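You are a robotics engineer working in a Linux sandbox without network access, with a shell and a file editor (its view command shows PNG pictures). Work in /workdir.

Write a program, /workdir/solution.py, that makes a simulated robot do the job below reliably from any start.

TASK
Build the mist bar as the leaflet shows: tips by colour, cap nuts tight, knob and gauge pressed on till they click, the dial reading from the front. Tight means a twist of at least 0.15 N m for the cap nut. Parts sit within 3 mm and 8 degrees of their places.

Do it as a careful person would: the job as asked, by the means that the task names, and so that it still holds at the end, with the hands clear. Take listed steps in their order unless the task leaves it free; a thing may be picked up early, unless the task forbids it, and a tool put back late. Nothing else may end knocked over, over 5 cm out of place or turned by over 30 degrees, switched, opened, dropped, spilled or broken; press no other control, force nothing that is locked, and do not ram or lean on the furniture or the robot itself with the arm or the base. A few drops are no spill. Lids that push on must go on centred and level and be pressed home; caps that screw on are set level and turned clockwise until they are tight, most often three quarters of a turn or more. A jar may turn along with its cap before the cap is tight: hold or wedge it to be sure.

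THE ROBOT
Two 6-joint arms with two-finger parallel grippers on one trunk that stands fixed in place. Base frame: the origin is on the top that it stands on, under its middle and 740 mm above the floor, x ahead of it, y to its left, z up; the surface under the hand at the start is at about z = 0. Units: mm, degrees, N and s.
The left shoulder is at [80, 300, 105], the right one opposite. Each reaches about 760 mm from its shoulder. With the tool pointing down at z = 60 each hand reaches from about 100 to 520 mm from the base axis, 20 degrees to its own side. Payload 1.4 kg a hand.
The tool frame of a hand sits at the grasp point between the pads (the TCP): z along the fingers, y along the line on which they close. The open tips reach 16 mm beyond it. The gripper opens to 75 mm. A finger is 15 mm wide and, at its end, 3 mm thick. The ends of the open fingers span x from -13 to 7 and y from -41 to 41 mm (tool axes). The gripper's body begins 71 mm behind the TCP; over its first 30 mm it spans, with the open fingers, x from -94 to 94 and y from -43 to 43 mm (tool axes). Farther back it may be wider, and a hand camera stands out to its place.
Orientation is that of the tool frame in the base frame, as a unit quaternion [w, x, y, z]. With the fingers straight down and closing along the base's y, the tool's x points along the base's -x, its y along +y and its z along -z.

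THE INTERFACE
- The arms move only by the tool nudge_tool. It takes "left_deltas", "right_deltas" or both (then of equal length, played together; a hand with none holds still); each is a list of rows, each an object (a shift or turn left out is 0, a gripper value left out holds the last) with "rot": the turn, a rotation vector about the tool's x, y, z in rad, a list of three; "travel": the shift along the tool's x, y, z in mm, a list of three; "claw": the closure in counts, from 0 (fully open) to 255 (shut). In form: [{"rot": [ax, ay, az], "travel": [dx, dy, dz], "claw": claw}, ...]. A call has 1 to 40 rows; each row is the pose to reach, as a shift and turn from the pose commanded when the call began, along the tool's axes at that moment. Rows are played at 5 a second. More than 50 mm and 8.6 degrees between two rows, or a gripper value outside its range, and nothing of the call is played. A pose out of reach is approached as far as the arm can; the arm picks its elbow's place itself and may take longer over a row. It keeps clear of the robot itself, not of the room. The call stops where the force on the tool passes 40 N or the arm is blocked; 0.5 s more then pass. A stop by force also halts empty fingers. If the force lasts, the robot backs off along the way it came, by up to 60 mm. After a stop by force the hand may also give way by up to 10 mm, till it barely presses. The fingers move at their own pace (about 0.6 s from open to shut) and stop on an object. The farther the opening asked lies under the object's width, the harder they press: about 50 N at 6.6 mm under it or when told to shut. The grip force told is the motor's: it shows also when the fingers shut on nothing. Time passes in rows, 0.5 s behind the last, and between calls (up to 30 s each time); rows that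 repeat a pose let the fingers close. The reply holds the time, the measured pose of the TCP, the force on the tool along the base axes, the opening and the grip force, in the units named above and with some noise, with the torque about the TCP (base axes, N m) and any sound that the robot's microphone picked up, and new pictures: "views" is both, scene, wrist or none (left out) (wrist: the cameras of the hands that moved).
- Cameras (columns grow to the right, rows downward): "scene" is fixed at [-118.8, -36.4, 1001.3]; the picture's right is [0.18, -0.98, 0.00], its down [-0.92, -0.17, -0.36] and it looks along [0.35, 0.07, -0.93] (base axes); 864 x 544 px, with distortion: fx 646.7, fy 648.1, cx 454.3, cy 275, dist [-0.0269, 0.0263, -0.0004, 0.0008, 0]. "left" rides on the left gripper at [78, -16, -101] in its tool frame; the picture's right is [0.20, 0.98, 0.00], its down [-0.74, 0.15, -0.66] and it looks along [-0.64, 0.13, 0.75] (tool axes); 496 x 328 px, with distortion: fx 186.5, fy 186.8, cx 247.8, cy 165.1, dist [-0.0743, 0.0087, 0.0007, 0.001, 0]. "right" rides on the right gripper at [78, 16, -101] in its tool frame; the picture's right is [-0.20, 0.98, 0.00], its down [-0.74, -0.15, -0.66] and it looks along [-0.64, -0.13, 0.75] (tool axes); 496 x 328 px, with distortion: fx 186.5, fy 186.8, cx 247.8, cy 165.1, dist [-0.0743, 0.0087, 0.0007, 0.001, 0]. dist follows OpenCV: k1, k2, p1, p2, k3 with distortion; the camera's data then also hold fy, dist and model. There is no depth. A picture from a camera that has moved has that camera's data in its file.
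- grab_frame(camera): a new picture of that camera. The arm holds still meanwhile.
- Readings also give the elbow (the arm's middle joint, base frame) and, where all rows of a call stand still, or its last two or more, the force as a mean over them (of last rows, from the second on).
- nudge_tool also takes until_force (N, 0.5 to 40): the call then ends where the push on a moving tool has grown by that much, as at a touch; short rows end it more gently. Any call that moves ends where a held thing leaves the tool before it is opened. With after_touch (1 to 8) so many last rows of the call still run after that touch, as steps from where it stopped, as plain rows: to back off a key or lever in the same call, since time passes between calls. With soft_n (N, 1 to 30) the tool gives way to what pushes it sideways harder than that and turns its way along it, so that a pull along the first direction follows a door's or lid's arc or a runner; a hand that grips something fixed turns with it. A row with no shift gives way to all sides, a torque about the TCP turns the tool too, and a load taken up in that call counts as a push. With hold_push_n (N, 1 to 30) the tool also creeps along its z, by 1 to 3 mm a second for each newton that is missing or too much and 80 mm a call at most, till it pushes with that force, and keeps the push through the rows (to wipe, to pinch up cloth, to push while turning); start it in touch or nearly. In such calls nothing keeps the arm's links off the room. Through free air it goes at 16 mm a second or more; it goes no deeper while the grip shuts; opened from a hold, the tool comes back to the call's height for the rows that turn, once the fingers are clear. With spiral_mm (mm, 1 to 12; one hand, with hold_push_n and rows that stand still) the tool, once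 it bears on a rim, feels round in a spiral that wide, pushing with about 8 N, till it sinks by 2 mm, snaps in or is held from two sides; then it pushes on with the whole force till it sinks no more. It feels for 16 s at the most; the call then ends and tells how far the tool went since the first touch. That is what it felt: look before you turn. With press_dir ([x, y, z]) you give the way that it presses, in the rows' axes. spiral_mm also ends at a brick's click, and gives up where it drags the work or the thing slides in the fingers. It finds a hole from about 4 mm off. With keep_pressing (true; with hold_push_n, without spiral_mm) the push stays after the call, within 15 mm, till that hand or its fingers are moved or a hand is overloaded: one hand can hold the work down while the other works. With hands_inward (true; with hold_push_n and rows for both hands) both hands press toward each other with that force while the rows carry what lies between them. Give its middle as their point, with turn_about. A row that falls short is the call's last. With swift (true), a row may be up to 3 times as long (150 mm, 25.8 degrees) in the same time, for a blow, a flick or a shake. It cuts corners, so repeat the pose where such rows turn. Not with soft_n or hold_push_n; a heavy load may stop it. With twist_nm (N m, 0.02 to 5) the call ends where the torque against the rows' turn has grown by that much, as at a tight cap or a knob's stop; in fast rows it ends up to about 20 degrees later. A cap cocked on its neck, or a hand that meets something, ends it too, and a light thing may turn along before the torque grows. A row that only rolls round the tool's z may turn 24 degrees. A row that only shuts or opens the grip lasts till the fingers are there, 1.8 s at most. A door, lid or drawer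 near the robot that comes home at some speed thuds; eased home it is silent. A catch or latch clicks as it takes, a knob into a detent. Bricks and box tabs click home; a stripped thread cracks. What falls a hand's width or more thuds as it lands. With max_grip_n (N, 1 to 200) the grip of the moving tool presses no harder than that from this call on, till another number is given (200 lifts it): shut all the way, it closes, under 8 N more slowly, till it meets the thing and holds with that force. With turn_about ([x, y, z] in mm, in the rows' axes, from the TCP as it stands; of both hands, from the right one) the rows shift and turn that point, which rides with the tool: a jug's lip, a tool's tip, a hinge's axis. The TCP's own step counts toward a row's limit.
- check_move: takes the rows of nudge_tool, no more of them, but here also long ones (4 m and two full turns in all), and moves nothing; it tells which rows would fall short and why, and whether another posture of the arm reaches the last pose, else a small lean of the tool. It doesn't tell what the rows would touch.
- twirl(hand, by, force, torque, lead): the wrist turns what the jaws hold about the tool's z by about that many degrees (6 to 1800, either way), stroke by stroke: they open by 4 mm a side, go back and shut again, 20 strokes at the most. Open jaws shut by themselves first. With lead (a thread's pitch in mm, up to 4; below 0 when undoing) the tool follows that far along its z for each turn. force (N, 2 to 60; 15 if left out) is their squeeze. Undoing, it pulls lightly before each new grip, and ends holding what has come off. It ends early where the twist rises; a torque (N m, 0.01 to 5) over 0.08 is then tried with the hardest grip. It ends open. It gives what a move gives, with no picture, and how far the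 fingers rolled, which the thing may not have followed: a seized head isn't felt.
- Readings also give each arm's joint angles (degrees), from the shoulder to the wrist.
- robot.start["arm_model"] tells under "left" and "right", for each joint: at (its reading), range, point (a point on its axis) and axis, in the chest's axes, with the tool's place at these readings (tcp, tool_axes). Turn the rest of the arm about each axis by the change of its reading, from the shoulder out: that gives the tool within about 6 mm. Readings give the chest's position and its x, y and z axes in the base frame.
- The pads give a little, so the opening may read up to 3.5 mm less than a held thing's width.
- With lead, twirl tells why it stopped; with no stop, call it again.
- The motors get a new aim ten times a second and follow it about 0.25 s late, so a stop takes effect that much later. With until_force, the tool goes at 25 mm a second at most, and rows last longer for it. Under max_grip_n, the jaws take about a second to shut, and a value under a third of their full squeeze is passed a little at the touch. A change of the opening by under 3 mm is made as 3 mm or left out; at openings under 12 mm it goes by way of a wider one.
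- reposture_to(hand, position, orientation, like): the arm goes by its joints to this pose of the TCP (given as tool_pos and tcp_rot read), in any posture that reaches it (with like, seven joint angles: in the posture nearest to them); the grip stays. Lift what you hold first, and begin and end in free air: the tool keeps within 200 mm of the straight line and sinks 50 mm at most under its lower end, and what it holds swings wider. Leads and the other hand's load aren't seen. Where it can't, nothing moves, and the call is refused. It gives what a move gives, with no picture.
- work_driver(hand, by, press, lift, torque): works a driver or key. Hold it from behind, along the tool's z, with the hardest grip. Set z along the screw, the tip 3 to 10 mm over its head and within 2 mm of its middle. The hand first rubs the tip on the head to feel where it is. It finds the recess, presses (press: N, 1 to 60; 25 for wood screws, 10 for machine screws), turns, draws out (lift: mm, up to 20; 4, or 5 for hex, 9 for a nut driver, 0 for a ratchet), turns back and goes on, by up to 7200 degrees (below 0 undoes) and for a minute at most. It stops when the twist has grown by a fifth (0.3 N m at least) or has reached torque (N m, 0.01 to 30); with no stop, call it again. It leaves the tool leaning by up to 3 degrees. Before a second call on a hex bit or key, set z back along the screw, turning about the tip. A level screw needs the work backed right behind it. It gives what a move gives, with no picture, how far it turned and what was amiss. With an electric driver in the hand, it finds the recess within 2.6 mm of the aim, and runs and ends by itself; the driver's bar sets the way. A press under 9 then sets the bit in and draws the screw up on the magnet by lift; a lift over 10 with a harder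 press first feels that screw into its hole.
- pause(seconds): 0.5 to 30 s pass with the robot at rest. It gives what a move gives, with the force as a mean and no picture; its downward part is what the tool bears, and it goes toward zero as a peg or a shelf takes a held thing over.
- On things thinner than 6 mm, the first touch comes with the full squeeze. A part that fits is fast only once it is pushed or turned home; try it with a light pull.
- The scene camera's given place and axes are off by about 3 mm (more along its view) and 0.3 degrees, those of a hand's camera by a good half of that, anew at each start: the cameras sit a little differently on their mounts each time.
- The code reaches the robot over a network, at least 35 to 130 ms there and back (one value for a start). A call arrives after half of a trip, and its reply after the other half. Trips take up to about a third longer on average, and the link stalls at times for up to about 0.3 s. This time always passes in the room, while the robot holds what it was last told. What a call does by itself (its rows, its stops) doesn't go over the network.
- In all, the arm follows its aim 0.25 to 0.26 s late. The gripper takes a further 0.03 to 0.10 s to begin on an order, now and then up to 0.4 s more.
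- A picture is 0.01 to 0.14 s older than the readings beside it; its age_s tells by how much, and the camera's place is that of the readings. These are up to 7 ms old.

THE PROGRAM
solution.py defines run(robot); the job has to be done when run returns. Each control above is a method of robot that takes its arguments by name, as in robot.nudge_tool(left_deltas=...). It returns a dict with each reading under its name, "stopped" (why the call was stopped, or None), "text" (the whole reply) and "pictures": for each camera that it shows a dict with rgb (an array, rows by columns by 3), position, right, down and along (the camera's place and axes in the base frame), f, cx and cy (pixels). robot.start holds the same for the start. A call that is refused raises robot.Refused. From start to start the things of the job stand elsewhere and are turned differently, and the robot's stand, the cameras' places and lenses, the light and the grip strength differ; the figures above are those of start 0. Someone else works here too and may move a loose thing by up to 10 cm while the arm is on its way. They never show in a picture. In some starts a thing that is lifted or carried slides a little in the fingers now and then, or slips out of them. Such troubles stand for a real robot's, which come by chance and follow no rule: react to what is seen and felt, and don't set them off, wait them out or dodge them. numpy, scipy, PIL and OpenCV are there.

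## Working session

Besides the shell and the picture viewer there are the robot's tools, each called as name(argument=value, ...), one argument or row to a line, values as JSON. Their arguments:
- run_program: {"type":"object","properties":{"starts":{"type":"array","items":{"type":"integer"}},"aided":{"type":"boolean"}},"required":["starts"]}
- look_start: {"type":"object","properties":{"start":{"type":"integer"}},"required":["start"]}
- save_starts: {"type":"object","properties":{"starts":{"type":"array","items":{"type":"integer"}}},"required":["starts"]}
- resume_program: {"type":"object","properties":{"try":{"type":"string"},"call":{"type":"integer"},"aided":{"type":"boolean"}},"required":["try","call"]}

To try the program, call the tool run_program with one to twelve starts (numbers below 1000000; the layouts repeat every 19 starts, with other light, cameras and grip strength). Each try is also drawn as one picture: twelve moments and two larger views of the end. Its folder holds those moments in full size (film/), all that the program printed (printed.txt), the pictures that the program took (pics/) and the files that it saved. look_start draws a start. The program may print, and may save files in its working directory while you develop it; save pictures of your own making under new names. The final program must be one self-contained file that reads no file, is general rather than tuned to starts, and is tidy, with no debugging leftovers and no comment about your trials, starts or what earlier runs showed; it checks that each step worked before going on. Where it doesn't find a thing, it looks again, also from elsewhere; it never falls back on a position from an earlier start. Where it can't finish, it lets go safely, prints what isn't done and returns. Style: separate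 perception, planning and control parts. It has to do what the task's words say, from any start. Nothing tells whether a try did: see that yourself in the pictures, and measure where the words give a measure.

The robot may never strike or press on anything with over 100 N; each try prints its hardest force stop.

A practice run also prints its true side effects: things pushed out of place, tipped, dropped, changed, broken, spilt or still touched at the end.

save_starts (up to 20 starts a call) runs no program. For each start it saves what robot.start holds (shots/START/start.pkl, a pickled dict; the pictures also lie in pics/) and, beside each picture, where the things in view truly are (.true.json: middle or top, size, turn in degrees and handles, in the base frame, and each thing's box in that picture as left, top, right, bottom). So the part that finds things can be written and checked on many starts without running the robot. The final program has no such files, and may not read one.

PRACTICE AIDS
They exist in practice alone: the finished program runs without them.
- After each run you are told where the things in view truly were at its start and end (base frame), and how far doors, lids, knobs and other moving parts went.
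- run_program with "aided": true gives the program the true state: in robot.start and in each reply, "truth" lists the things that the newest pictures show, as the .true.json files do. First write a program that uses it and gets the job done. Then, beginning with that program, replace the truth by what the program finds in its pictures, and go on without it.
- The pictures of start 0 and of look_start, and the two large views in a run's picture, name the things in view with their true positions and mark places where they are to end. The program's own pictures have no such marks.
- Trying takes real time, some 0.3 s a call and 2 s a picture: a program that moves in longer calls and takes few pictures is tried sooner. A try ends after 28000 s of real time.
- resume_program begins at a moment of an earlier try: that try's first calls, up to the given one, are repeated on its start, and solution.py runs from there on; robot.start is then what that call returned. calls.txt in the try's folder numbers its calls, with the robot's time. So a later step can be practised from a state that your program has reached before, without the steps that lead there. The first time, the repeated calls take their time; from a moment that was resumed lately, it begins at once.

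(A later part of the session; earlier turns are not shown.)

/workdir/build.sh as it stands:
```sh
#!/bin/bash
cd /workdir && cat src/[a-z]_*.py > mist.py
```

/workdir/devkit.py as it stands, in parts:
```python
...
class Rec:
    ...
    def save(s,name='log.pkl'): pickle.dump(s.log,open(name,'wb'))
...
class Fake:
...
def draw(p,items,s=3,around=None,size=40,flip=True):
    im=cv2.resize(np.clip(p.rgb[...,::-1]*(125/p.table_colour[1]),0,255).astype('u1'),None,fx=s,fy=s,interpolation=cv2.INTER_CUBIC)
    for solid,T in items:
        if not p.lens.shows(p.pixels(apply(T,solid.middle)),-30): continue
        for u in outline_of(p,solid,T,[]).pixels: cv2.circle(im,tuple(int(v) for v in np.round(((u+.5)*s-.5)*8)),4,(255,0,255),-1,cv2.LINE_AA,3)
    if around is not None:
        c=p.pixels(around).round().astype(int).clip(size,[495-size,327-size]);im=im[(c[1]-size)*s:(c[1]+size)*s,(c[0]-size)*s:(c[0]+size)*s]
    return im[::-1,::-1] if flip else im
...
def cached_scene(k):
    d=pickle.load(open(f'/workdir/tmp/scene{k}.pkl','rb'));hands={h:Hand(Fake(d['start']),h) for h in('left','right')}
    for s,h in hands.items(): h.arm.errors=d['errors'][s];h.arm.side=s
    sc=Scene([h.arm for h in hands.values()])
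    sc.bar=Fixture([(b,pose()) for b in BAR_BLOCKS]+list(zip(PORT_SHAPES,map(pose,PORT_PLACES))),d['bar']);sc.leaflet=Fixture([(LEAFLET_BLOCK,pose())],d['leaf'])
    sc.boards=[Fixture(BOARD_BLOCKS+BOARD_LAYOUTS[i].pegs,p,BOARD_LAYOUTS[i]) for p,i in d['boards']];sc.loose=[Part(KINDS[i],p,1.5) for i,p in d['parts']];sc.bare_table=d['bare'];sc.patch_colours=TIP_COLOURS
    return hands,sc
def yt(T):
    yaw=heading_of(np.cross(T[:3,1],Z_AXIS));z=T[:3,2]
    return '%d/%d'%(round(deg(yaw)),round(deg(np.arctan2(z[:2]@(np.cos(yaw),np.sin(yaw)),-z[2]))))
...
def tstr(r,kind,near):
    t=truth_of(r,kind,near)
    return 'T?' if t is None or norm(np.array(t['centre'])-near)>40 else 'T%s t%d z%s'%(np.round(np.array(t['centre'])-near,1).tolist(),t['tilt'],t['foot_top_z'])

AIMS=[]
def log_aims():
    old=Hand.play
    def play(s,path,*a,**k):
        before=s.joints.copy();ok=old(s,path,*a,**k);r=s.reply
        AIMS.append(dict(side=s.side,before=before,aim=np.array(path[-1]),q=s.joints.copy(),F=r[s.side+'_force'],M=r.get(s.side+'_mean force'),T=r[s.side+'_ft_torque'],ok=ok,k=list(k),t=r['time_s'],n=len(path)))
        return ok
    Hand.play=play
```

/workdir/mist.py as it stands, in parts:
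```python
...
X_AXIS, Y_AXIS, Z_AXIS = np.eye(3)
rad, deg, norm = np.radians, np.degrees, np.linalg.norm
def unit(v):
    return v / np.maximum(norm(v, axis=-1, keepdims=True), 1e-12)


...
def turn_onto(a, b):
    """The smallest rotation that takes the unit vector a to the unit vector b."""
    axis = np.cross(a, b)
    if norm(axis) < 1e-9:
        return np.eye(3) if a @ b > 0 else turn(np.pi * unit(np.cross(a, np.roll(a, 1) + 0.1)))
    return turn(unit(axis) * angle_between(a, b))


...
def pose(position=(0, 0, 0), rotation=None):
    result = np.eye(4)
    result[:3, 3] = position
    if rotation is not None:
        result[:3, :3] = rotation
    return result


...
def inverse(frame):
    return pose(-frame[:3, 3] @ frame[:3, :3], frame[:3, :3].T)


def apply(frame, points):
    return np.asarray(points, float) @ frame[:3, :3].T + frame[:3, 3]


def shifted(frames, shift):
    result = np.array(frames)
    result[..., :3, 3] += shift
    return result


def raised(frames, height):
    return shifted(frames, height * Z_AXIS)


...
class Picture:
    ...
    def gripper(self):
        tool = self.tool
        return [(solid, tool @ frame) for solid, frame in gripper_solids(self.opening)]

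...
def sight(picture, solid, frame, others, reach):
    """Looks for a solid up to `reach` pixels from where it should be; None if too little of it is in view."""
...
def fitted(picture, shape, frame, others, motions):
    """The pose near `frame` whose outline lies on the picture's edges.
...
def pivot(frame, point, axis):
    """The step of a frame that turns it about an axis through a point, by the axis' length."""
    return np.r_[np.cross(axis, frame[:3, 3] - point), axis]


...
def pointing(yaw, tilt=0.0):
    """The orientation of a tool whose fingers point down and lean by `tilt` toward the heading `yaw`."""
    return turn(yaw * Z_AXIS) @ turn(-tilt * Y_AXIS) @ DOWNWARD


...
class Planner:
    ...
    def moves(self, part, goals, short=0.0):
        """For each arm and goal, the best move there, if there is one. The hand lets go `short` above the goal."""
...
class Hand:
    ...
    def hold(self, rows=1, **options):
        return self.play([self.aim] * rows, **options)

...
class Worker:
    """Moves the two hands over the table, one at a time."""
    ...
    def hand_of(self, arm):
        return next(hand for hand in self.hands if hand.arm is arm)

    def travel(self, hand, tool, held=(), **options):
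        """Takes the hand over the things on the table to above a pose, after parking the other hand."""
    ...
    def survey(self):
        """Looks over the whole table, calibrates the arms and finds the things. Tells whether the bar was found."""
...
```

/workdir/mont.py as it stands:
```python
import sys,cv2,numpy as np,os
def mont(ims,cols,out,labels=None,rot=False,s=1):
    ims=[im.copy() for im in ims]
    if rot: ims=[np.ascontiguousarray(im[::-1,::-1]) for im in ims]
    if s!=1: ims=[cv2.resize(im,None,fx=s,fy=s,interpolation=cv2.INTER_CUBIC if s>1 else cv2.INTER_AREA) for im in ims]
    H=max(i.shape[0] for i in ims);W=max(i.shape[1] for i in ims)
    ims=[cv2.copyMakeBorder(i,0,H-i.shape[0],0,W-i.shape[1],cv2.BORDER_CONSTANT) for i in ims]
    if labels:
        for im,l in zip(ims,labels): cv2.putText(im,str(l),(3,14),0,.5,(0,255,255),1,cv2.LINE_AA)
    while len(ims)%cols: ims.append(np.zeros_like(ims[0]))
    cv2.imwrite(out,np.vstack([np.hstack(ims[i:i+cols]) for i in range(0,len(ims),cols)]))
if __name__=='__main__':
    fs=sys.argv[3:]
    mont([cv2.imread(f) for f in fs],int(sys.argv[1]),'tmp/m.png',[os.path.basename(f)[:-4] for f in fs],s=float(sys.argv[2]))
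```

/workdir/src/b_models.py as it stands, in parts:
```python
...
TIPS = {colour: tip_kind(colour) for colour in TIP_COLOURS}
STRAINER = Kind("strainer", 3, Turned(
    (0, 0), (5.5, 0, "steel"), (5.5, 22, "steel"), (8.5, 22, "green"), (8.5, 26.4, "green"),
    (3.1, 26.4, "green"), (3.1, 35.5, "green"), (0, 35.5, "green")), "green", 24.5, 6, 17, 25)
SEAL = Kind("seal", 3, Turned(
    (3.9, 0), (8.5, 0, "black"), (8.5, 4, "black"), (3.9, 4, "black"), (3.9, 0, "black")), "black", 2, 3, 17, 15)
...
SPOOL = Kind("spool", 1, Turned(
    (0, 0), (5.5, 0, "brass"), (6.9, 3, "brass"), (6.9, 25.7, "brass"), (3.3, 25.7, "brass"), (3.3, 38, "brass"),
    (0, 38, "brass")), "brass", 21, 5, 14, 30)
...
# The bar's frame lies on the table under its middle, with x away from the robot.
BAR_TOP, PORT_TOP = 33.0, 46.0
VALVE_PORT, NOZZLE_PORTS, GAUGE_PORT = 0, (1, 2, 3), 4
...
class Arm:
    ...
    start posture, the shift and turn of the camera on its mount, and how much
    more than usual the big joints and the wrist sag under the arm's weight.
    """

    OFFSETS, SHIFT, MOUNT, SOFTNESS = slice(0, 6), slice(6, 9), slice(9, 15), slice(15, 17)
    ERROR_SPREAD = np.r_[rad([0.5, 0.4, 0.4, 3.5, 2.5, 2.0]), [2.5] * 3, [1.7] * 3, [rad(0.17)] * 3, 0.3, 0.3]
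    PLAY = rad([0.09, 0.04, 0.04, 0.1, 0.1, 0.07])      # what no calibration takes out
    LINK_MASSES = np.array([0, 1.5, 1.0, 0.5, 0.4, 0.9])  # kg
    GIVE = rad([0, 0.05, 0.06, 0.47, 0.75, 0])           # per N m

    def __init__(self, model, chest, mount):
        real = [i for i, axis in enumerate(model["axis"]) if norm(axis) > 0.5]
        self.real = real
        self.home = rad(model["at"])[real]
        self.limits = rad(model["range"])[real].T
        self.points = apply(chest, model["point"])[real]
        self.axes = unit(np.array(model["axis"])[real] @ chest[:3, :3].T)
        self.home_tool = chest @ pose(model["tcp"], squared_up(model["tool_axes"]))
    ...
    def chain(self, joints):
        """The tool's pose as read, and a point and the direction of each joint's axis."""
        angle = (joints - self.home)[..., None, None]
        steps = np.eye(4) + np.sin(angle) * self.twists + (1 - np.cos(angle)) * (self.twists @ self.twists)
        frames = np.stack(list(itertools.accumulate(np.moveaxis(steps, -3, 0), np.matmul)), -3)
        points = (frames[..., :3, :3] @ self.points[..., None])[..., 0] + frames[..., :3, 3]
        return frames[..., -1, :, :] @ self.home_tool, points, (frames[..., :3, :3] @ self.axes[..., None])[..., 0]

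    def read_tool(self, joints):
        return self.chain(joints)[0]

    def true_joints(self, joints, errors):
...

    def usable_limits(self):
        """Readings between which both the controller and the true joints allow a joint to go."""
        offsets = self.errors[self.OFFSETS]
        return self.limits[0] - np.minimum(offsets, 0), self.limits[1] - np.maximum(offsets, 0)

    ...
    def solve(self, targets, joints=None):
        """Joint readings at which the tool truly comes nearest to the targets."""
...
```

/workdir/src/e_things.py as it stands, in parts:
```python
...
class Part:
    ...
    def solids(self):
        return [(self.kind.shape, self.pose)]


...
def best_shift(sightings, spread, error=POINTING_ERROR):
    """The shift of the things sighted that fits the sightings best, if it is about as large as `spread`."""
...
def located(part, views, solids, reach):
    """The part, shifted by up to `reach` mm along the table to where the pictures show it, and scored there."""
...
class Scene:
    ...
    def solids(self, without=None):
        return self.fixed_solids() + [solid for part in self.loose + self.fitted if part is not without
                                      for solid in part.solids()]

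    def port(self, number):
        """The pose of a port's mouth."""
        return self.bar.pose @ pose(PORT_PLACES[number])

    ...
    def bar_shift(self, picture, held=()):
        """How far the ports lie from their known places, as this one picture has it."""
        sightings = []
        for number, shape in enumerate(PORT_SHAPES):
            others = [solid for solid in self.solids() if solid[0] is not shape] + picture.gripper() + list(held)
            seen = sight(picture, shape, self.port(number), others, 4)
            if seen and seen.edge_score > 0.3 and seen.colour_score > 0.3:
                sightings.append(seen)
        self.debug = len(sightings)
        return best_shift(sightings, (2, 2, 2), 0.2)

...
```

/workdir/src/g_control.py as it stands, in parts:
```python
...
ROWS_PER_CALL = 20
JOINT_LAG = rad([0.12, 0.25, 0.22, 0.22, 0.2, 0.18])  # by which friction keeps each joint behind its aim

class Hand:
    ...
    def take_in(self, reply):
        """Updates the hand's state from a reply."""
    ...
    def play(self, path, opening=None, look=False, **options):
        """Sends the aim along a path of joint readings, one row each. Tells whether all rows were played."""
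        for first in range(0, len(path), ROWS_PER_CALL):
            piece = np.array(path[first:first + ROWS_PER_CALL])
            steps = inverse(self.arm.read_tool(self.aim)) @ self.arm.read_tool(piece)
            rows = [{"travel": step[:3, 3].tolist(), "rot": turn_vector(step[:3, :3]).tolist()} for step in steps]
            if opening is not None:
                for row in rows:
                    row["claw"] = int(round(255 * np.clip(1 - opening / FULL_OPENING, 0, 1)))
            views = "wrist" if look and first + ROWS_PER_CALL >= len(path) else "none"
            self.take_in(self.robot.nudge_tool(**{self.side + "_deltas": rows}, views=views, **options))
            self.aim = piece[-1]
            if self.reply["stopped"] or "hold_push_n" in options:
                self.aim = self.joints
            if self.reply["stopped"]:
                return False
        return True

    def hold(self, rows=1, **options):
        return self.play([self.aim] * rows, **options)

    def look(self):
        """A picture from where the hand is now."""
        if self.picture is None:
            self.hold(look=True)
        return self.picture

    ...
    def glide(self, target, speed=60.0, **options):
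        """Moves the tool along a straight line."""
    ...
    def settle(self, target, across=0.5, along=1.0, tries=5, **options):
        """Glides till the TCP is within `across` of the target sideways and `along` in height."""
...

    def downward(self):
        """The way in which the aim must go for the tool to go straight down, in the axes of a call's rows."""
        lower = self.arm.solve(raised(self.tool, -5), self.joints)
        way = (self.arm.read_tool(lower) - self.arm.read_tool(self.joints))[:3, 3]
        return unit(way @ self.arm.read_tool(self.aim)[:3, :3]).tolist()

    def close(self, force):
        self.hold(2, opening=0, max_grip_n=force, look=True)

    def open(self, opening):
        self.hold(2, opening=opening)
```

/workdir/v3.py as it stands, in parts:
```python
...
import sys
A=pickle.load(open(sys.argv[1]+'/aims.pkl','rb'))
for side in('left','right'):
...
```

```bash
cd /workdir; python3 - <<'E'
import re
def sub(f,a,b,c=1):
    s=open(f).read();assert a in s,(f,a);open(f,'w').write(s.replace(a,b,c))
sub('src/b_models.py','BAR_TOP, PORT_TOP = 33.0, 46.0','BAR_TOP, PORT_TOP = 33.0, 47.0')
sub('src/b_models.py','''    GIVE = rad([0, 0.05, 0.06, 0.47, 0.75, 0])           # per N m
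''','''    GIVE = rad([0, 0.05, 0.06, 0.47, 0.75, 0])           # per N m, unseen by the motors
    STIFFNESS = np.array([80, 80, 80, 10, 10, 10])       # N m per radian between a motor and its aim
''')
sub('src/b_models.py','''    def usable_limits(self):''','''    def lead_for(self, joints, force, twist=0.0):
        """How far the joints' aim must lead them for the TCP to exert a force (N) and an upward twist (N m)."""
        tool, points, axes = self.chain(self.true_joints(joints, self.errors))
        return (np.cross(axes, tool[:3, 3] - points) @ force / 1000 + twist * axes[:, 2]) / self.STIFFNESS

    def usable_limits(self):''')
sub('src/e_things.py','        self.debug = len(sightings)\n','')
sub('src/g_control.py','''            self.aim = piece[-1]
            if self.reply["stopped"] or "hold_push_n" in options:
                self.aim = self.joints
            if self.reply["stopped"]:
                return False
        return True
''','''            self.aim = piece[-1]
            if self.reply["stopped"]:
                self.relax()
                return False
        return True

    def relax(self):
        """Sets the aim to where the hand is, as a stopped call leaves the aim at an unknown place."""
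        why, self.aim = self.reply["stopped"], self.joints
        reading = self.arm.read_tool(self.aim)
        self.take_in(self.robot.reposture_to(
            hand=self.side, position=reading[:3, 3].tolist(), like=self.reply[self.side + "_joint angles"],
            orientation=np.roll(Rotation.from_matrix(reading[:3, :3]).as_quat(), 1).tolist()))
        self.reply["stopped"] = why
''')
s=open('src/g_control.py').read()
i=s.index('    def downward(self):');j=s.index('    def close(self')
s=s[:i]+'''    def line_down(self, tool, heights):
        """Aims for coming straight down through some heights over a pose, and the side from which each joint comes."""
        path = self.arm.solve(raised(np.tile(tool, (len(heights), 1, 1)), np.array(heights)[:, None]),
                              np.tile(self.joints, (len(heights), 1)))
        sides = np.where(path[-1] - path[0] < -rad(0.015) * (heights[0] - heights[-1]), -1, 1)
        return path + sides * JOINT_LAG, sides

    def come_down(self, tool, **options):
        """Backs off and comes down to a pose. Each joint arrives from a fixed side, so its friction and play repeat."""
        path, sides = self.line_down(tool, [6, 4, 2, 1, 0, 0])
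        start = path[-1] - sides * np.maximum(np.abs(path[-1] - path[0]), 4 * JOINT_LAG)
        return self.play([start, start, (start + path[1]) / 2, *path[2:]], **options)

    def sink(self, tool, depth, **options):
        """Goes on from a pose that it came down to, slowly and straight down."""
        return self.play(list(self.line_down(tool, np.r_[0:-depth:-2.0, -depth])[0][1:]), **options)

'''+s[j:]
s=s.replace('JOINT_LAG = rad([0.12, 0.25, 0.22, 0.22, 0.2, 0.18])','JOINT_LAG = rad([0.17, 0.24, 0.2, 0.27, 0.2, 0.2])')
open('src/g_control.py','w').write(s)
E
./build.sh
cat > solution.py <<'E'
import sys
sys.path.insert(0,'/workdir')
from devkit import *
SHOT=[];LOG=open('log.txt','w')
def P(*a): print(*a,file=LOG,flush=True)
def shot(hand,items,c,tag): 
    im=draw(hand.look(),items,4,c,36);im=np.ascontiguousarray(im);cv2.putText(im,tag,(3,14),0,.5,(0,255,255),1,cv2.LINE_AA);SHOT.append(im)
def relocate(w,pic,part,reach):
    return located(part,[pic],w.scene.solids(without=part),reach)
def take(w,r,move):
    hand=w.hand_of(move.arm);part=move.part;kd=part.kind
    w.travel(hand,move.grasp,opening=move.opening,look=True)
    tool=move.grasp
    for lift in(None,0,0):
        if lift is not None:
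            if hand.tool[2,3]-tool[2,3]>30: hand.glide(raised(tool,22),100)
            hand.settle(tool,.8,1.0,3,look=True)
        new=relocate(w,hand.look(),part,6);d=new.middle-part.middle;part.pose=new.pose;tool=shifted(tool,d)
        if lift==0 and norm((tool-hand.tool)[:2,3])<1.3: break
    hand.close(kd.grip_force);pic=hand.look()
    new=relocate(w,pic,part,4);H=inverse(pic.tool)@new.pose
    P('  closed w %.1f'%(hand.opening),'score %.2f'%new.score,'mid in tool',apply(H,kd.shape.middle),'plan',apply(inverse(move.grasp),move.part.middle),tstr(r,kd,new.middle))
    w.scene.loose.remove(part)
    hand.glide(raised(hand.tool,30),60)
    return hand,H
def inhand(pic,kd,H,others):
    F=pic.tool@H;x,y,z=pic.tool[:3,:3].T;g=apply(F,kd.grip_height*Z_AXIS)
    M=np.array([np.r_[.7*x,0,0,0],np.r_[.4*y,0,0,0],np.r_[.7*z,0,0,0],pivot(F,g,.02*y)])
    return fitted(pic,kd.shape,F,others+pic.gripper(),M)
def target(w,pic,n,base,held):
    sh=w.scene.bar_shift(pic,held);own=np.zeros(3)
    if base:
        s=sight(pic,base.kind.shape,shifted(base.pose,sh),w.scene.solids(without=base)+pic.gripper()+held,3)
        if s and s.score>.8: own=best_shift([s],(.7,.7,.01),.2)
        return sh+own+base.pose[:3,3]*(1,1,0),sh
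    return sh+w.scene.port(n)[:3,3]*(1,1,0),sh
def insert(w,r,hand,kd,H,REL,n,entry,probe,release,base,high=0):
    R=turn_onto(unit(REL[:3,:3]@H[:3,2]),Z_AXIS)@REL[:3,:3]
    mouth=np.r_[w.scene.port(n)[:2,3],entry];tool=pose(mouth-R@H[:3,3],R)
    def miss():
        pic=hand.look();F=inhand(pic,kd,H,w.scene.solids());t,sh=target(w,pic,n,base,[(kd.shape,F)])
        return t+entry*Z_AXIS-F[:3,3],F,sh,pic
    w.travel(hand,tool,[apply(H,[[0,0,0]])])
    hand.glide(raised(tool,10+high),80,look=True)
    e,F,sh,pic=miss();tool=shifted(tool,pic.tool[:3,3]+e-tool[:3,3]);P('  first',e,'sh',sh,tstr(r,kd,apply(F,kd.shape.middle)-sh))
    for peck in range(5):
        for i in range(3):
            hand.come_down(raised(tool,3),look=True);e,F,sh,pic=miss()
            P('   hover',e,'read',(tool-hand.tool)[:3,3],'sh',sh)
            if norm(e[:2])<.45 or i==2: break
            tool=shifted(tool,.8*e*(1,1,0))
        hand.sink(raised(tool,3),3+probe,look=True);e,F,sh,pic=miss()
        ray=unit(F[:3,3]-pic.eye);off=e-ray*e[2]/ray[2]
        P('  peck',peck,'got',e,'if on rim',off[:2],'F',hand.reply[hand.side+'_force'],tstr(r,kd,apply(F,kd.shape.middle)-sh))
        shot(hand,[(kd.shape,F)],mouth,'%s %d'%(kd.name,peck))
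        if e[2]>2.7: break
        H=inverse(pic.tool)@shifted(F,e-off);tool=shifted(tool,-(e-off))
        hand.glide(raised(tool,5),40)
    if entry-release>probe: hand.sink(raised(tool,-probe),entry-release-probe,look=True);e,F,sh,pic=miss();P('  deep',e)
    return tool,H
def leave(w,r,hand,kd,n,seat):
    hand.open(kd.grip_width+8);hand.glide(raised(hand.tool,22),60,look=True);pic=hand.look()
    part=Part(kd,raised(w.scene.port(n),seat-PORT_TOP));w.scene.fitted.append(part);sh=w.scene.bar_shift(pic)
    s=sight(pic,kd.shape,shifted(part.pose,sh),w.scene.solids(without=part)+pic.gripper(),4);d=best_shift([s],(3,3,.01),.2) if s else None
    P('  left',d,s and round(s.score,2),tstr(r,kd,part.middle));shot(hand,part.solids(),part.middle,'left')
    if s and norm(d)<1.5: part.pose=shifted(part.pose,d)
    return part
def run(robot):
    r=Rec(robot);log_aims()
    try:
        w=Worker(r);w.survey();sc=w.scene;P('surveyed',len(r.log),len(sc.loose),r.log[-1][2]['time_s']);bases={}
        for kd,n,seat,entry,probe,release in [(STRAINER,n,26,48,6,33) for n in(1,2,3)]+[(SEAL,n,53,62,6,55.5) for n in(1,2,3)]+[(TIPS[c],n,57,62,6,57) for n,c in zip((1,2,3),sc.patch_colours)]+[(SPOOL,0,22,47,7,35)]:
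            goal=raised(sc.port(n),seat-PORT_TOP)
            ms=[m for p in sc.loose if p.kind is kd for m in w.planner.moves(p,[goal],release-seat)]
            if not ms: P('no move',kd.name);continue
            m=min(ms,key=lambda m:m.cost);P(kd.name,n,w.hand_of(m.arm).side,yt(m.grasp),yt(m.release),'call',len(r.log))
            hand,H=take(w,r,m)
            insert(w,r,hand,kd,H,m.release,n,entry,probe,release,bases.get(n))
            bases.setdefault(n,leave(w,r,hand,kd,n,seat))
    finally:
        r.save();mont(SHOT,10,'shots.png',s=.6)
E
```

```text
(no output)
```

run_program(
  starts=[2],
  aided=true,
)

```text
start 2: the program ran to its end; ended at 476 s after 239 calls; force stops 0; side effects: none; picture: runs/014_start2/film.png
truly, at the start (base frame, mm): green strainer middle [224.0, 445.0, 18.0], turned 172.0 degrees; black seal middle [171.0, 293.0, 14.0], turned -86.0 degrees; red spray tip middle [201.0, -269.0, 13.0], turned -65.0 degrees; green strainer middle [281.0, 72.0, 18.0], turned 92.0 degrees; black seal middle [175.0, 238.0, 14.0], turned -86.0 degrees; green strainer middle [399.0, 184.0, 18.0], turned -116.0 degrees; black seal middle [179.0, 183.0, 14.0], turned -86.0 degrees; brass valve spool middle [262.0, 33.0, 19.0], turned -176.0 degrees; cap nut middle [222.0, 103.0, 13.0], turned 81.0 degrees; cap nut middle [193.0, 44.0, 13.0], turned -98.0 degrees; cap nut middle [183.0, -43.0, 13.0], turned -111.0 degrees; orange valve knob middle [402.0, 328.0, 9.0], turned 136.0 degrees; pressure gauge middle [249.0, -231.0, 23.0], turned -65.0 degrees; leaflet middle [511.0, -76.0, 133.0], turned -99.0 degrees; tip board middle [207.0, -206.0, 7.0], turned -65.0 degrees; strainer board middle [201.0, 240.0,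 9.0], turned -86.0 degrees
truly, at the end (base frame, mm): green strainer middle [327.0, 100.0, 44.0], turned 94.0 degrees; black seal middle [327.0, -20.0, 55.0], turned -92.0 degrees; red spray tip middle [301.0, 158.0, 43.0], turned 62.0 degrees; green strainer middle [327.0, -20.0, 44.0], turned 45.0 degrees; black seal middle [327.0, 40.0, 55.0], turned -153.0 degrees; yellow spray tip middle [326.0, 40.0, 66.0], turned -66.0 degrees; green strainer middle [327.0, 40.0, 44.0], turned 168.0 degrees; black seal middle [326.0, 101.0, 60.0], turned -72.0 degrees; blue spray tip middle [261.0, -96.0, 7.0], turned 178.0 degrees; brass valve spool middle [327.0, 165.0, 41.0], turned -136.0 degrees; cap nut middle [222.0, 103.0, 13.0], turned 81.0 degrees; cap nut middle [193.0, 44.0, 13.0], turned -98.0 degrees; cap nut middle [183.0, -43.0, 13.0], turned -111.0 degrees; orange valve knob middle [402.0, 328.0, 9.0], turned 136.0 degrees; pressure gauge middle [249.0, -231.0, 23.0], turned -65.0 degrees; strainer board middle [201.0, 240.0, 9.0], turned -86.0 degrees
```

```bash
cd /workdir; cat runs/014_start2/log.txt
```

```text
surveyed 27 15 76.6
strainer 1 left 45/0 -30/0 call 27
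  closed w 16.1 score 1.17 mid in tool [ 0.97  0.24 14.81] plan [-1.68 -0.2  15.75] T[0.8, 0.2, 0.2] t1 z[0.0, 36.0]
  first [-0.99 -1.3  -6.42] sh [-0.65 -0.5  -0.38] T[-0.3, 0.1, 1.8] t0 z[56.0, 92.0]
   hover [ 1.21 -0.62 -1.44] read [ 0.55 -0.11 -1.79] sh [-0.36 -1.29 -0.05]
   hover [-1.03  0.51 -3.74] read [ 0.22  0.41 -4.05] sh [-0.85 -1.17 -0.06]
   hover [ 0.06 -0.07 -2.33] read [ 0.29  0.49 -2.46] sh [-0.72 -1.44 -0.28]
  peck 0 got [-0.9  -0.17  6.36] if on rim [ 2.81 -1.37] F [0.4, -0.1, 0.6] T[-0.1, 0.2, 1.6] t1 z[43.0, 80.0]
  deep [-1.13 -0.2  15.15]
  left [-0.96  0.66 -0.  ] 1.37 T[1.6, 0.4, 0.2] t0 z[26.0, 62.0]
strainer 2 left 30/0 -45/0 call 43
  closed w 16.1 score 1.16 mid in tool [ 0.42 -0.04 15.77] plan [ 0.82 -2.33 15.75] T[2.6, 2.9, 0.3] t2 z[0.0, 37.0]
  first [ 0.11 -0.85 -9.11] sh [ 0.1  -0.62  0.29] T[1.7, -0.6, -0.9] t1 z[56.0, 92.0]
   hover [ 0.13 -1.27 -2.41] read [ 0.63 -0.7  -1.56] sh [-0.56 -1.04 -0.38]
   hover [-0.13 -0.04 -2.73] read [ 0.32 -0.42 -2.14] sh [-0.37 -1.08 -0.17]
  peck 0 got [ 0.32 -0.86  4.75] if on rim [ 2.66 -2.39] F [0.0, 0.4, 1.6] T[1.7, -0.4, -1.0] t1 z[42.0, 78.0]
  deep [ 0.77 -1.42 15.96]
  left [-1.14  0.94 -0.  ] 1.44 T[1.4, 0.4, 0.2] t0 z[26.0, 62.0]
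strainer 3 left 0/10 -45/10 call 61
  closed w 16.1 score 1.12 mid in tool [-0.19 -0.61 17.11] plan [-0.59 -0.16 16.83] T[0.2, 1.5, 0.2] t3 z[0.0, 37.0]
  first [ 0.26 -0.65 -7.18] sh [ 0.13 -0.22  1.2 ] T[0.5, 0.7, 2.1] t3 z[56.0, 93.0]
   hover [-0.01 -1.2  -4.34] read [ 0.46 -0.58 -3.29] sh [-0.51 -0.66  0.71]
   hover [-0.49 -0.11 -3.73] read [ 0.14 -0.15 -2.78] sh [-0.61 -1.05  0.83]
   hover [-0.31 -0.22 -1.47] read [ 0.53 -0.57 -1.09] sh [-0.98 -0.94  1.04]
  peck 0 got [-0.38 -0.31  5.91] if on rim [ 3.58 -3.09] F [0.0, -0.4, 0.7] T[1.0, 0.2, 2.2] t2 z[43.0, 80.0]
  deep [-0.62 -0.35 14.2 ]
  left [-1.93  2.01 -0.  ] 1.32 T[1.3, 0.4, 0.2] t0 z[26.0, 62.0]
seal 1 left -15/0 -30/0 call 81
  closed w 16.1 score 1.57 mid in tool [ 2.08  0.41 12.73] plan [-1.22 -0.7  12.  ] T[1.3, 1.0, -0.0] t0 z[12.0, 16.0]
  first [-0.86 -1.02 -6.59] sh [ 1.13 -0.06  0.61] T[0.7, 0.3, 2.4] t0 z[71.0, 75.0]
   hover [ 0.53 -1.38 -1.37] read [ 0.16 -0.21 -1.52] sh [-0.23 -1.53  0.82]
   hover [-1.71  1.49 -3.76] read [-0.16  0.48 -3.81] sh [-0.51 -1.53  0.66]
   hover [ 1.18 -0.56  0.09] read [ 0.31 -1.51  0.1 ] sh [ 0.24 -0.27  0.71]
  peck 0 got [ 2.48 -1.39  3.52] if on rim [ 4.8  -2.17] F [2.1, -1.7, 3.0] T[0.9, 0.2, 2.5] t16 z[58.0, 68.0]
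  deep [ 2.15 -1.76  3.65]
  left [ 0.13  0.63 -0.  ] 1.2 T[-0.4, 1.4, 5.0] t49 z[51.0, 70.0]
seal 2 left 15/0 -45/0 call 99
  closed w 16.1 score 1.49 mid in tool [-2.27  0.47 11.31] plan [-0.41 -0.39 12.  ] T[0.9, -0.1, -0.0] t0 z[12.0, 16.0]
  first [-1.56 -0.97 -7.34] sh [-0.22 -1.33  0.56] T[1.1, 0.1, 2.7] t1 z[71.0, 76.0]
   hover [ 0.44  0.59 -2.19] read [-0.24 -0.59 -2.39] sh [-0.48 -1.63  0.75]
   hover [ 0.19  2.1  -1.98] read [ 0.1   0.8  -2.08] sh [-0.28 -1.39  0.66]
   hover [ 1.18 -1.54 -0.28] read [ 0.39 -0.61 -0.55] sh [-0.03 -1.42  0.89]
  peck 0 got [ 0.07 -2.25  2.89] if on rim [ 1.79 -3.39] F [2.0, -2.9, 3.9] T[0.7, 0.2, 2.9] t7 z[60.0, 67.0]
  deep [ 1.69 -1.96  4.65]
  left [0.57 0.84 0.  ] 1.3 T[0.4, 2.4, 5.0] t43 z[52.0, 69.0]
seal 3 left 45/-10 45/-10 call 120
  closed w 16.1 score 1.45 mid in tool [ 0.12  0.11 13.11] plan [ 0.75 -0.06 12.93] T[2.5, -0.1, 1.0] t3 z[13.0, 18.0]
  first [-0.27 -4.6  -3.41] sh [-1.41 -2.14  2.12] T[-0.0, -0.3, 4.6] t4 z[70.0, 75.0]
   hover [ 0.    0.35 -3.23] read [-0.22  0.12 -2.65] sh [-1.43 -1.99  1.47]
  peck 0 got [0.54 3.   4.18] if on rim [1.54 4.72] F [0.6, -0.2, 2.8] T[0.6, -0.5, 4.2] t3 z[61.0, 67.0]
  deep [1.39 1.19 4.15]
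  left [-0.41 -3.7  -0.  ] 1.54 T[0.3, -2.6, 6.0] t49 z[50.0, 71.0]
red tip 1 right -60/20 105/20 call 137
  closed w 9.9 score 1.23 mid in tool [ 2.03 -0.01 13.71] plan [ 0.9   0.71 14.75] T[1.7, -3.0, -0.0] t0 z[4.0, 22.0]
  first [ 0.61 -2.53 -4.27] sh [-0.77  0.24  2.92] T[1.2, 2.1, 2.7] t1 z[69.0, 87.0]
   hover [-0.46  1.93 -3.87] read [ 0.21 -0.82 -2.49] sh [-0.6   1.13  1.48]
   hover [ 0.65 -2.02 -5.38] read [ 0.64 -0.87 -3.77] sh [-1.14  1.42  1.36]
   hover [-0.8   2.81 -4.41] read [ 0.36 -0.49 -2.8 ] sh [-0.88  1.58  1.28]
  peck 0 got [-1.01  2.29 -4.11] if on rim [-0.39 -2.84] F [1.3, 0.4, 3.1] T[0.5, 3.1, 0.9] t1 z[67.0, 85.0]
   hover [-0.96  3.78 -2.28] read [ 0.16  0.74 -0.39] sh [-0.96  1.38  1.62]
   hover [ 0.44 -2.41 -2.7 ] read [-0.11 -0.04 -1.04] sh [-0.99  1.14  2.03]
   hover [ 0.49 -1.58 -4.1 ] read [ 0.24 -0.66 -2.25] sh [-0.75  1.17  1.87]
  peck 1 got [-0.75  1.14 -0.4 ] if on rim [-0.69  0.63] F [2.9, 2.2, 3.0] T[1.9, -2.2, 4.6] t1 z[67.0, 85.0]
   hover [-0.98  2.7  -4.28] read [-0.4   0.62 -1.57] sh [-0.75  1.44  1.17]
   hover [ 0.71 -0.06 -3.22] read [ 0.7   0.09 -1.15] sh [-0.96  1.42  1.87]
   hover [ 0.34 -3.28 -4.96] read [-0.14 -0.39 -3.04] sh [-0.77  1.17  2.07]
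  peck 2 got [-1.26 -1.21  0.48] if on rim [-1.33 -0.6 ] F [0.7, -0.3, 2.3] T[1.4, -2.6, 4.5] t1 z[66.0, 84.0]
   hover [ 1.81 -3.15 -6.39] read [ 0.19 -0.48 -4.01] sh [-0.5   1.11  1.68]
   hover [-1.1   2.2  -3.61] read [ 0.24 -0.41 -1.34] sh [-0.41  1.44  1.74]
   hover [-0.88  0.41 -3.51] read [-0.9   0.79 -1.21] sh [0.35 0.26 1.72]
  peck 3 got [-1.54 -0.48  0.35] if on rim [-1.59 -0.04] F [2.5, 1.9, 2.3] T[1.1, -1.9, 4.3] t1 z[65.0, 84.0]
   hover [ 0.32 -2.99 -3.06] read [ 0.53 -1.08 -1.15] sh [-0.68  1.07  2.01]
   hover [-0.45  2.81 -3.96] read [ 0.68 -0.28 -1.5 ] sh [-0.69  1.06  1.49]
   hover [-0.04  0.86 -3.54] read [ 0.73 -0.01 -1.56] sh [-0.64  1.21  2.08]
  peck 4 got [-1.11 -0.12  0.16] if on rim [-1.13  0.09] F [2.4, 3.7, 2.5] T[1.6, -1.6, 3.2] t1 z[65.0, 84.0]
  left [-0.12 -1.54 -0.  ] 0.24 T?
yellow tip 2 right 105/10 105/10 call 176
  closed w 10.1 score 1.18 mid in tool [-0.8  -0.24 13.59] plan [-0.76 -1.23 14.07] T[0.5, -0.8, -0.0] t0 z[4.0, 22.0]
  first [-0.12  1.85 -6.37] sh [0.11 0.81 1.73] T[1.4, 0.2, 2.6] t0 z[71.0, 90.0]
   hover [-0.94  0.81 -2.94] read [-0.28  0.2  -2.34] sh [-0.49  1.44  1.13]
   hover [ 0.64 -1.08 -2.01] read [ 0.37 -0.73 -2.53] sh [-0.25  1.17  2.3 ]
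   hover [-0.04  0.86 -3.  ] read [ 0.18  0.18 -2.44] sh [-0.2   1.28  1.24]
  peck 0 got [-0.3   0.83 -1.81] if on rim [-0.14 -0.84] F [1.2, 1.8, 2.8] T[1.3, 0.3, 2.2] t1 z[66.0, 84.0]
   hover [-0.51  1.15 -3.45] read [-0.28  0.18 -3.05] sh [-0.25  1.45  1.35]
   hover [ 0.02  0.1  -2.31] read [-0.78  0.82 -2.04] sh [0.37 0.72 1.48]
  peck 1 got [-1.53  1.04  2.03] if on rim [-1.7   2.86] F [3.6, 3.1, 2.6] T[1.1, -1.6, 5.0] t0 z[65.0, 83.0]
   hover [ 0.26  0.3  -0.33] read [ 0.17  0.48 -0.36] sh [-0.15  1.26  1.79]
  peck 2 got [-0.51  0.27  7.8 ] if on rim [-1.17  7.27] F [-3.3, -5.2, -0.8] T[1.1, -0.4, 2.8] t0 z[57.0, 75.0]
  left [-0.26 -1.51 -0.  ] 1.28 T[0.4, 0.4, 0.0] t0 z[57.0, 75.0]
blue tip 3 right 105/10 45/10 call 197
  closed w 9.9 score 1.43 mid in tool [ 0.02 -0.11 14.04] plan [-0.1  -0.93 13.95] T[-0.1, 0.3, 1.0] t0 z[5.0, 23.0]
  first [-0.05 -0.69 -7.54] sh [-0.34  0.92  0.72] T[0.0, -0.3, 2.5] t1 z[72.0, 90.0]
   hover [-0.69  0.22 -2.87] read [ 0.01  0.18 -2.74] sh [-0.64  1.1   0.61]
   hover [-0.49  0.47 -3.22] read [-0.15  0.34 -3.25] sh [-0.93  1.25  0.73]
   hover [-1.03 -0.7  -3.56] read [-0.94 -0.28 -3.03] sh [-0.69  0.99  0.21]
  peck 0 got [ 0.   -0.99 -2.79] if on rim [-2.12 -2.53] F [1.6, 2.5, 6.0] T[0.1, 0.4, 2.2] t1 z[67.0, 85.0]
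   hover [ 0.14 -0.38 -4.28] read [-0.19 -0.11 -3.97] sh [-0.68  1.37  0.47]
  peck 1 got [-2.77 -2.69  0.33] if on rim [-2.51 -2.51] F [0.8, 0.3, 3.1] T[-2.1, -1.4, 5.3] t2 z[66.0, 85.0]
   hover [ 0.18  0.22 -2.52] read [ 0.46 -0.42 -2.21] sh [-0.77  1.16  0.51]
  peck 2 got [ 0.95 -0.56 -0.46] if on rim [ 0.6  -0.81] F [-0.6, -1.1, 3.5] T[-1.2, -1.1, 4.5] t1 z[67.0, 85.0]
   hover [ 0.64 -0.45 -1.68] read [ 0.22 -0.37 -1.35] sh [-0.83  1.18  0.49]
   hover [ 0.37  2.31 -1.26] read [ 0.13  0.47 -1.16] sh [-0.51  0.77  0.75]
   hover [ 0.13 -2.1  -5.45] read [-0.08 -0.19 -5.12] sh [-0.55  1.12  0.48]
  peck 3 got [-0.13 -1.22  4.92] if on rim [3.58 1.46] F [0.3, 0.0, 0.2] T[-1.7, -1.8, 4.9] t1 z[62.0, 80.0]
  left [-2.49 -2.52 -0.  ] 0.31 T?
spool 0 left -75/0 -30/0 call 223
  closed w 13.1 score 1.12 mid in tool [ 0.82  0.61 14.18] plan [-0.14  0.87 12.  ] T[-0.0, 1.1, 1.0] t0 z[1.0, 39.0]
  first [ 0.91 -0.26 -7.32] sh [ 0.32 -0.43  0.98] T[0.6, 0.2, 3.7] t1 z[58.0, 96.0]
   hover [-0.29  0.31 -1.39] read [ 0.22  0.81 -1.35] sh [-0.57 -1.08  0.89]
  peck 0 got [-0.87 -0.02  7.75] if on rim [ 3.58 -1.45] F [0.5, 0.0, 0.8] T[1.0, 0.3, 2.8] t1 z[42.0, 81.0]
  deep [-1.28  0.29 12.19]
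  left [0.65 1.79 0.  ] 1.21 T[1.7, 0.4, 0.0] t0 z[22.0, 60.0]
```

```bash
cd /workdir; cp solution.py tmp/exp_insert.py; cat > solution.py <<'E'
import sys
sys.path.insert(0,'/workdir')
from devkit import *
LOG=open('log.txt','w')
def P(*a): print(*a,file=LOG,flush=True)
def run(robot):
    r=Rec(robot);log_aims()
    try:
        w=Worker(r);w.survey();sc=w.scene;hand=w.hands[0]
        tool=pose(sc.port(1)[:3,3]+(0,0,35),pointing(rad(-30)));w.travel(hand,tool,opening=20);hand.glide(tool);q0=hand.arm.solve(tool)
        def rep(tag):
            sh=sc.bar_shift(hand.picture) if hand.picture else ''
            P(tag,'aim',deg(hand.aim-q0),'q',deg(hand.joints-q0),'tcp',(hand.tool-tool)[:3,3],sh)
        s=np.array([1,-1,-1,1,1,1])
        hand.play([q0-s*rad(1.5)]*3);hand.play([q0-s*rad(.5)]*3)
        for a in np.r_[-.4:.5:.08,.4:-.7:-.08]:
            hand.play([q0+s*rad(a)],look=True);rep('step')
        for i in range(5):
            hand.come_down(tool,look=True);rep('down')
        for i in range(3): hand.hold(10,look=True);rep('wait')
        for amp,n in((.8,12),(1.2,20)):
          for i in range(5):
            hand.play([q0+rad(1.5)*np.random.default_rng(i).normal(size=6)]*2)
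            hand.play([q0+s*rad(amp)*(1-k/n)*(-1)**(k//2 if n==20 else k) for k in range(n)],look=True);rep('dither')
    finally:
        r.save();pickle.dump(AIMS,open('aims.pkl','wb'))
E
```

```text
(no output)
```

run_program(
  starts=[2],
  aided=true,
)

```text
start 2: the program ran to its end; ended at 187 s after 84 calls; force stops 0; side effects: none; picture: runs/015_start2/film.png
truly, at the start (base frame, mm): green strainer middle [224.0, 445.0, 18.0], turned 172.0 degrees; black seal middle [171.0, 293.0, 14.0], turned -86.0 degrees; red spray tip middle [201.0, -269.0, 13.0], turned -65.0 degrees; green strainer middle [281.0, 72.0, 18.0], turned 92.0 degrees; black seal middle [175.0, 238.0, 14.0], turned -86.0 degrees; green strainer middle [399.0, 184.0, 18.0], turned -116.0 degrees; black seal middle [179.0, 183.0, 14.0], turned -86.0 degrees; brass valve spool middle [262.0, 33.0, 19.0], turned -176.0 degrees; cap nut middle [222.0, 103.0, 13.0], turned 81.0 degrees; cap nut middle [193.0, 44.0, 13.0], turned -98.0 degrees; cap nut middle [183.0, -43.0, 13.0], turned -111.0 degrees; orange valve knob middle [402.0, 328.0, 9.0], turned 136.0 degrees; pressure gauge middle [249.0, -231.0, 23.0], turned -65.0 degrees; leaflet middle [511.0, -76.0, 133.0], turned -99.0 degrees; tip board middle [207.0, -206.0, 7.0], turned -65.0 degrees; strainer board middle [201.0, 240.0, 9.0], turned -86.0 degrees
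truly, at the end (base frame, mm): green strainer middle [224.0, 445.0, 18.0], turned 172.0 degrees; black seal middle [171.0, 293.0, 14.0], turned -86.0 degrees; red spray tip middle [201.0, -269.0, 13.0], turned -65.0 degrees; green strainer middle [281.0, 72.0, 18.0], turned 92.0 degrees; black seal middle [175.0, 238.0, 14.0], turned -86.0 degrees; yellow spray tip middle [155.0, -169.0, 13.0], turned -65.0 degrees; green strainer middle [399.0, 184.0, 18.0], turned -116.0 degrees; black seal middle [179.0, 183.0, 14.0], turned -86.0 degrees; brass valve spool middle [262.0, 33.0, 19.0], turned -176.0 degrees; cap nut middle [222.0, 103.0, 13.0], turned 81.0 degrees; cap nut middle [193.0, 44.0, 13.0], turned -98.0 degrees; cap nut middle [183.0, -43.0, 13.0], turned -111.0 degrees; orange valve knob middle [402.0, 328.0, 9.0], turned 136.0 degrees; pressure gauge middle [249.0, -231.0, 23.0], turned -65.0 degrees; strainer board middle [201.0, 240.0, 9.0], turned -86.0 degrees; tip board middle [207.0, -206.0, 7.0], turned -65.0 degrees
```

```bash
cd /workdir; cat runs/015_start2/log.txt | sed -e 's/aim \[ *\([-0-9.]*\)[^]]*\]/\1/' -e 's/  */ /g'
```

```text
step -0.4 q [-0.45 0.72 0.51 -0.8 -0.52 -0.45] tcp [ 1.37 0.7 -6.23] [-0.85 -1.31 0.39]
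step -0.32 q [-0.31 0.73 0.48 -0.5 -0.48 -0.37] tcp [ 0.03 0.81 -5.96] [-1.48 -0.48 0.12]
step -0.24 q [-0.4 0.71 0.25 -0.29 -0.49 -0.44] tcp [ 0.52 1.09 -4.87] [-1.08 -0.03 0.25]
step -0.16 q [-0.37 0.68 0.28 -0.42 -0.48 -0.41] tcp [ 0.71 0.7 -4.9 ] [-0.8 -0.53 0.27]
step -0.08 q [-0.2 0.59 0.09 -0.25 -0.23 -0.32] tcp [ 0.73 0.32 -3.61] [-1. -1.19 0.15]
step 0. q [-0.1 0.56 0.08 -0.25 -0.21 -0.22] tcp [ 0.45 -0.16 -3.42] [-0.6 -1.42 -0. ]
step 0.08 q [-0.14 0.49 -0.12 0.04 -0.23 -0.26] tcp [ 0.36 0.13 -2.12] [-1.1 -0.66 0.39]
step 0.16 q [-0.02 0.51 -0.24 0.1 -0.23 -0.15] tcp [ 0.17 -0.66 -1.73] [-0.78 -0.92 0.34]
step 0.24 q [ 0.12 0.52 -0.37 0.12 0.04 -0. ] tcp [ 0.49 -1.04 -1.35] [-0.81 -0.83 0.06]
step 0.32 q [ 0.13 0.45 -0.6 0.35 0.02 0. ] tcp [ 0.5 -1.24 0.03] [-0.93 -1. 0.2 ]
step 0.4 q [ 0.3 0.31 -0.61 0.35 0.28 0.07] tcp [ 0.41 -1.52 0.81] [-0.8 -0.91 0.05]
step 0.48 q [ 0.28 0.32 -0.67 0.46 0.27 0.05] tcp [ 0.32 -1.32 1.03] [-0.86 -0.77 -0.08]
step 0.4 q [ 0.28 0.29 -0.61 0.35 0.28 0.05] tcp [ 0.51 -1.42 0.91] [-0.67 -0.83 -0.18]
step 0.32 q [ 0.28 0.33 -0.64 0.34 0.28 0.05] tcp [ 0.61 -1.52 0.81] [-0.56 -0.88 -0.3 ]
step 0.24 q [ 0.29 0.15 -0.51 0.35 0.28 0.06] tcp [ 0.11 -1.21 1.31] [-0.54 -0.85 -0.2 ]
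step 0.16 q [ 0.29 0.05 -0.34 0.36 0.29 0.07] tcp [-0.48 -0.71 1.23] [-0.14 -1.18 0.33]
step 0.08 q [ 0.2 0.01 -0.28 0.24 0.14 0.11] tcp [-0.3 -0.82 1.1 ] [ 0.05 -1.4 0.71]
step 0. q [ 0.14 0.03 0.13 -0.02 0.23 0.08] tcp [-0.51 0.17 -0.65] [ 0.35 -0.51 0.07]
step -0.08 q [ 0.24 0.08 0.4 -0.09 0.28 0.06] tcp [-1.58 0.49 -1.98] [-0.36 -0.38 -0.33]
step -0.16 q [ 0.03 0.02 0.45 -0.19 0.21 0.01] tcp [-0.82 1.16 -1.9 ] [ 0.51 0.2 -0.09]
step -0.24 q [-0.11 0. 0.39 -0.19 -0.13 -0.05] tcp [-0.64 0.84 -1.54] [ 0.73 0.58 -0.1 ]
step -0.32 q [-0.14 0.03 0.41 -0.3 -0.13 -0.06] tcp [-0.26 0.74 -1.86] [ 1.04 0.34 -0.16]
step -0.4 q [-0.11 0.07 0.39 -0.26 -0.14 -0.03] tcp [-0.45 0.65 -1.95] [0.84 0.16 0. ]
step -0.48 q [-0.27 0.11 0.47 -0.37 -0.12 -0.15] tcp [ 0.22 1.42 -2.54] [ 0.62 -0.25 -0.52]
step -0.56 q [-0.28 0.06 0.66 -0.47 -0.14 -0.16] tcp [-0.08 1.72 -3.03] [ 0.54 -0.11 0.06]
step -0.64 q [-0.42 0.39 0.67 -0.33 -0.45 -0.2 ] tcp [-0.77 2.09 -4.64] [ 0.1 0.55 -0.09]
down 0.17 q [ 0.07 0.06 0.17 -0.09 -0.07 -0.19] tcp [-0.63 -0.12 -0.96] [-0.52 -1.45 0.01]
down 0.17 q [ 0.08 -0.08 -0.09 0.06 0.05 -0.06] tcp [-0.03 -0.33 0.79] [-0.49 -0.94 -0.4 ]
down 0.17 q [ 0.21 -0.06 -0.01 0.12 0.16 -0. ] tcp [-0.8 -0.31 0.43] [-0.58 -1.22 -0.19]
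down 0.17 q [ 0.07 0.08 -0.3 0.19 0.09 0.15] tcp [ 0.28 -0.54 0.8 ] [-0.12 -0.82 -0.41]
down 0.17 q [ 0.09 0.11 -0.08 -0.05 0.1 0.09] tcp [ 0.27 -0.53 -0.3 ] [-0.26 -0.92 -0.75]
wait 0.17 q [ 0.09 0.13 -0.09 -0.04 0.1 0.09] tcp [ 0.27 -0.53 -0.4 ] [-0.29 -0.82 -0.77]
wait 0.17 q [ 0.13 0.09 -0. -0.13 0.11 0.11] tcp [ 0.07 -0.72 -0.6 ] [-0.34 -1.23 -0.53]
wait 0.17 q [ 0.11 0.14 -0.02 -0.09 0.11 0.1 ] tcp [ 0.08 -0.53 -0.78] [-0.23 -1.01 -0.48]
dither -0.07 q [-0.21 0.29 -0. -0.02 -0.02 0.09] tcp [ 0.65 0.81 -1.54] [ 1.04 0.11 -0.12]
dither -0.07 q [ 0.04 -0.14 0.29 -0.28 0.12 0.16] tcp [-0.14 0.07 -0.51] [ 0.75 0.13 -0.12]
dither -0.07 q [ 0.03 -0.01 0.1 -0.06 0.1 0.09] tcp [-0.13 0.16 -0.38] [ 0.87 0.34 -0.17]
dither -0.07 q [-0.07 -0.14 0.3 -0.04 -0.08 0.03] tcp [-0.83 0.85 -0.36] [0.42 0.82 0.29]
dither -0.07 q [ 0.01 -0.26 0.23 -0.08 -0.08 -0.16] tcp [-0.64 0.27 0.5 ] [ 0.12 -0.41 -0.18]
dither -0.06 q [-0.07 0. -0.01 -0.09 -0.1 -0.07] tcp [ 0.44 -0.15 -0.02] [ 0.38 -0.15 -0.18]
dither -0.06 q [-0.07 -0.03 -0.01 -0.04 -0.2 -0.19] tcp [ 0.14 -0.15 0.19] [-0.35 -1.09 -0.23]
dither -0.06 q [-0.01 0.01 -0.04 0.01 -0.04 0.07] tcp [ 0.06 -0.15 0.1 ] [ 0.33 -0.41 -0.33]
dither -0.06 q [ 0.12 -0.15 -0.09 0.16 0.21 0.01] tcp [-0.22 0.07 1.21] [ 0.17 -0.69 -0.08]
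dither -0.06 q [ 0.05 0.08 -0.05 -0.07 -0.1 0.17] tcp [-0.03 -0.83 -0.31] [-0.1 -0.64 -0.01]
```

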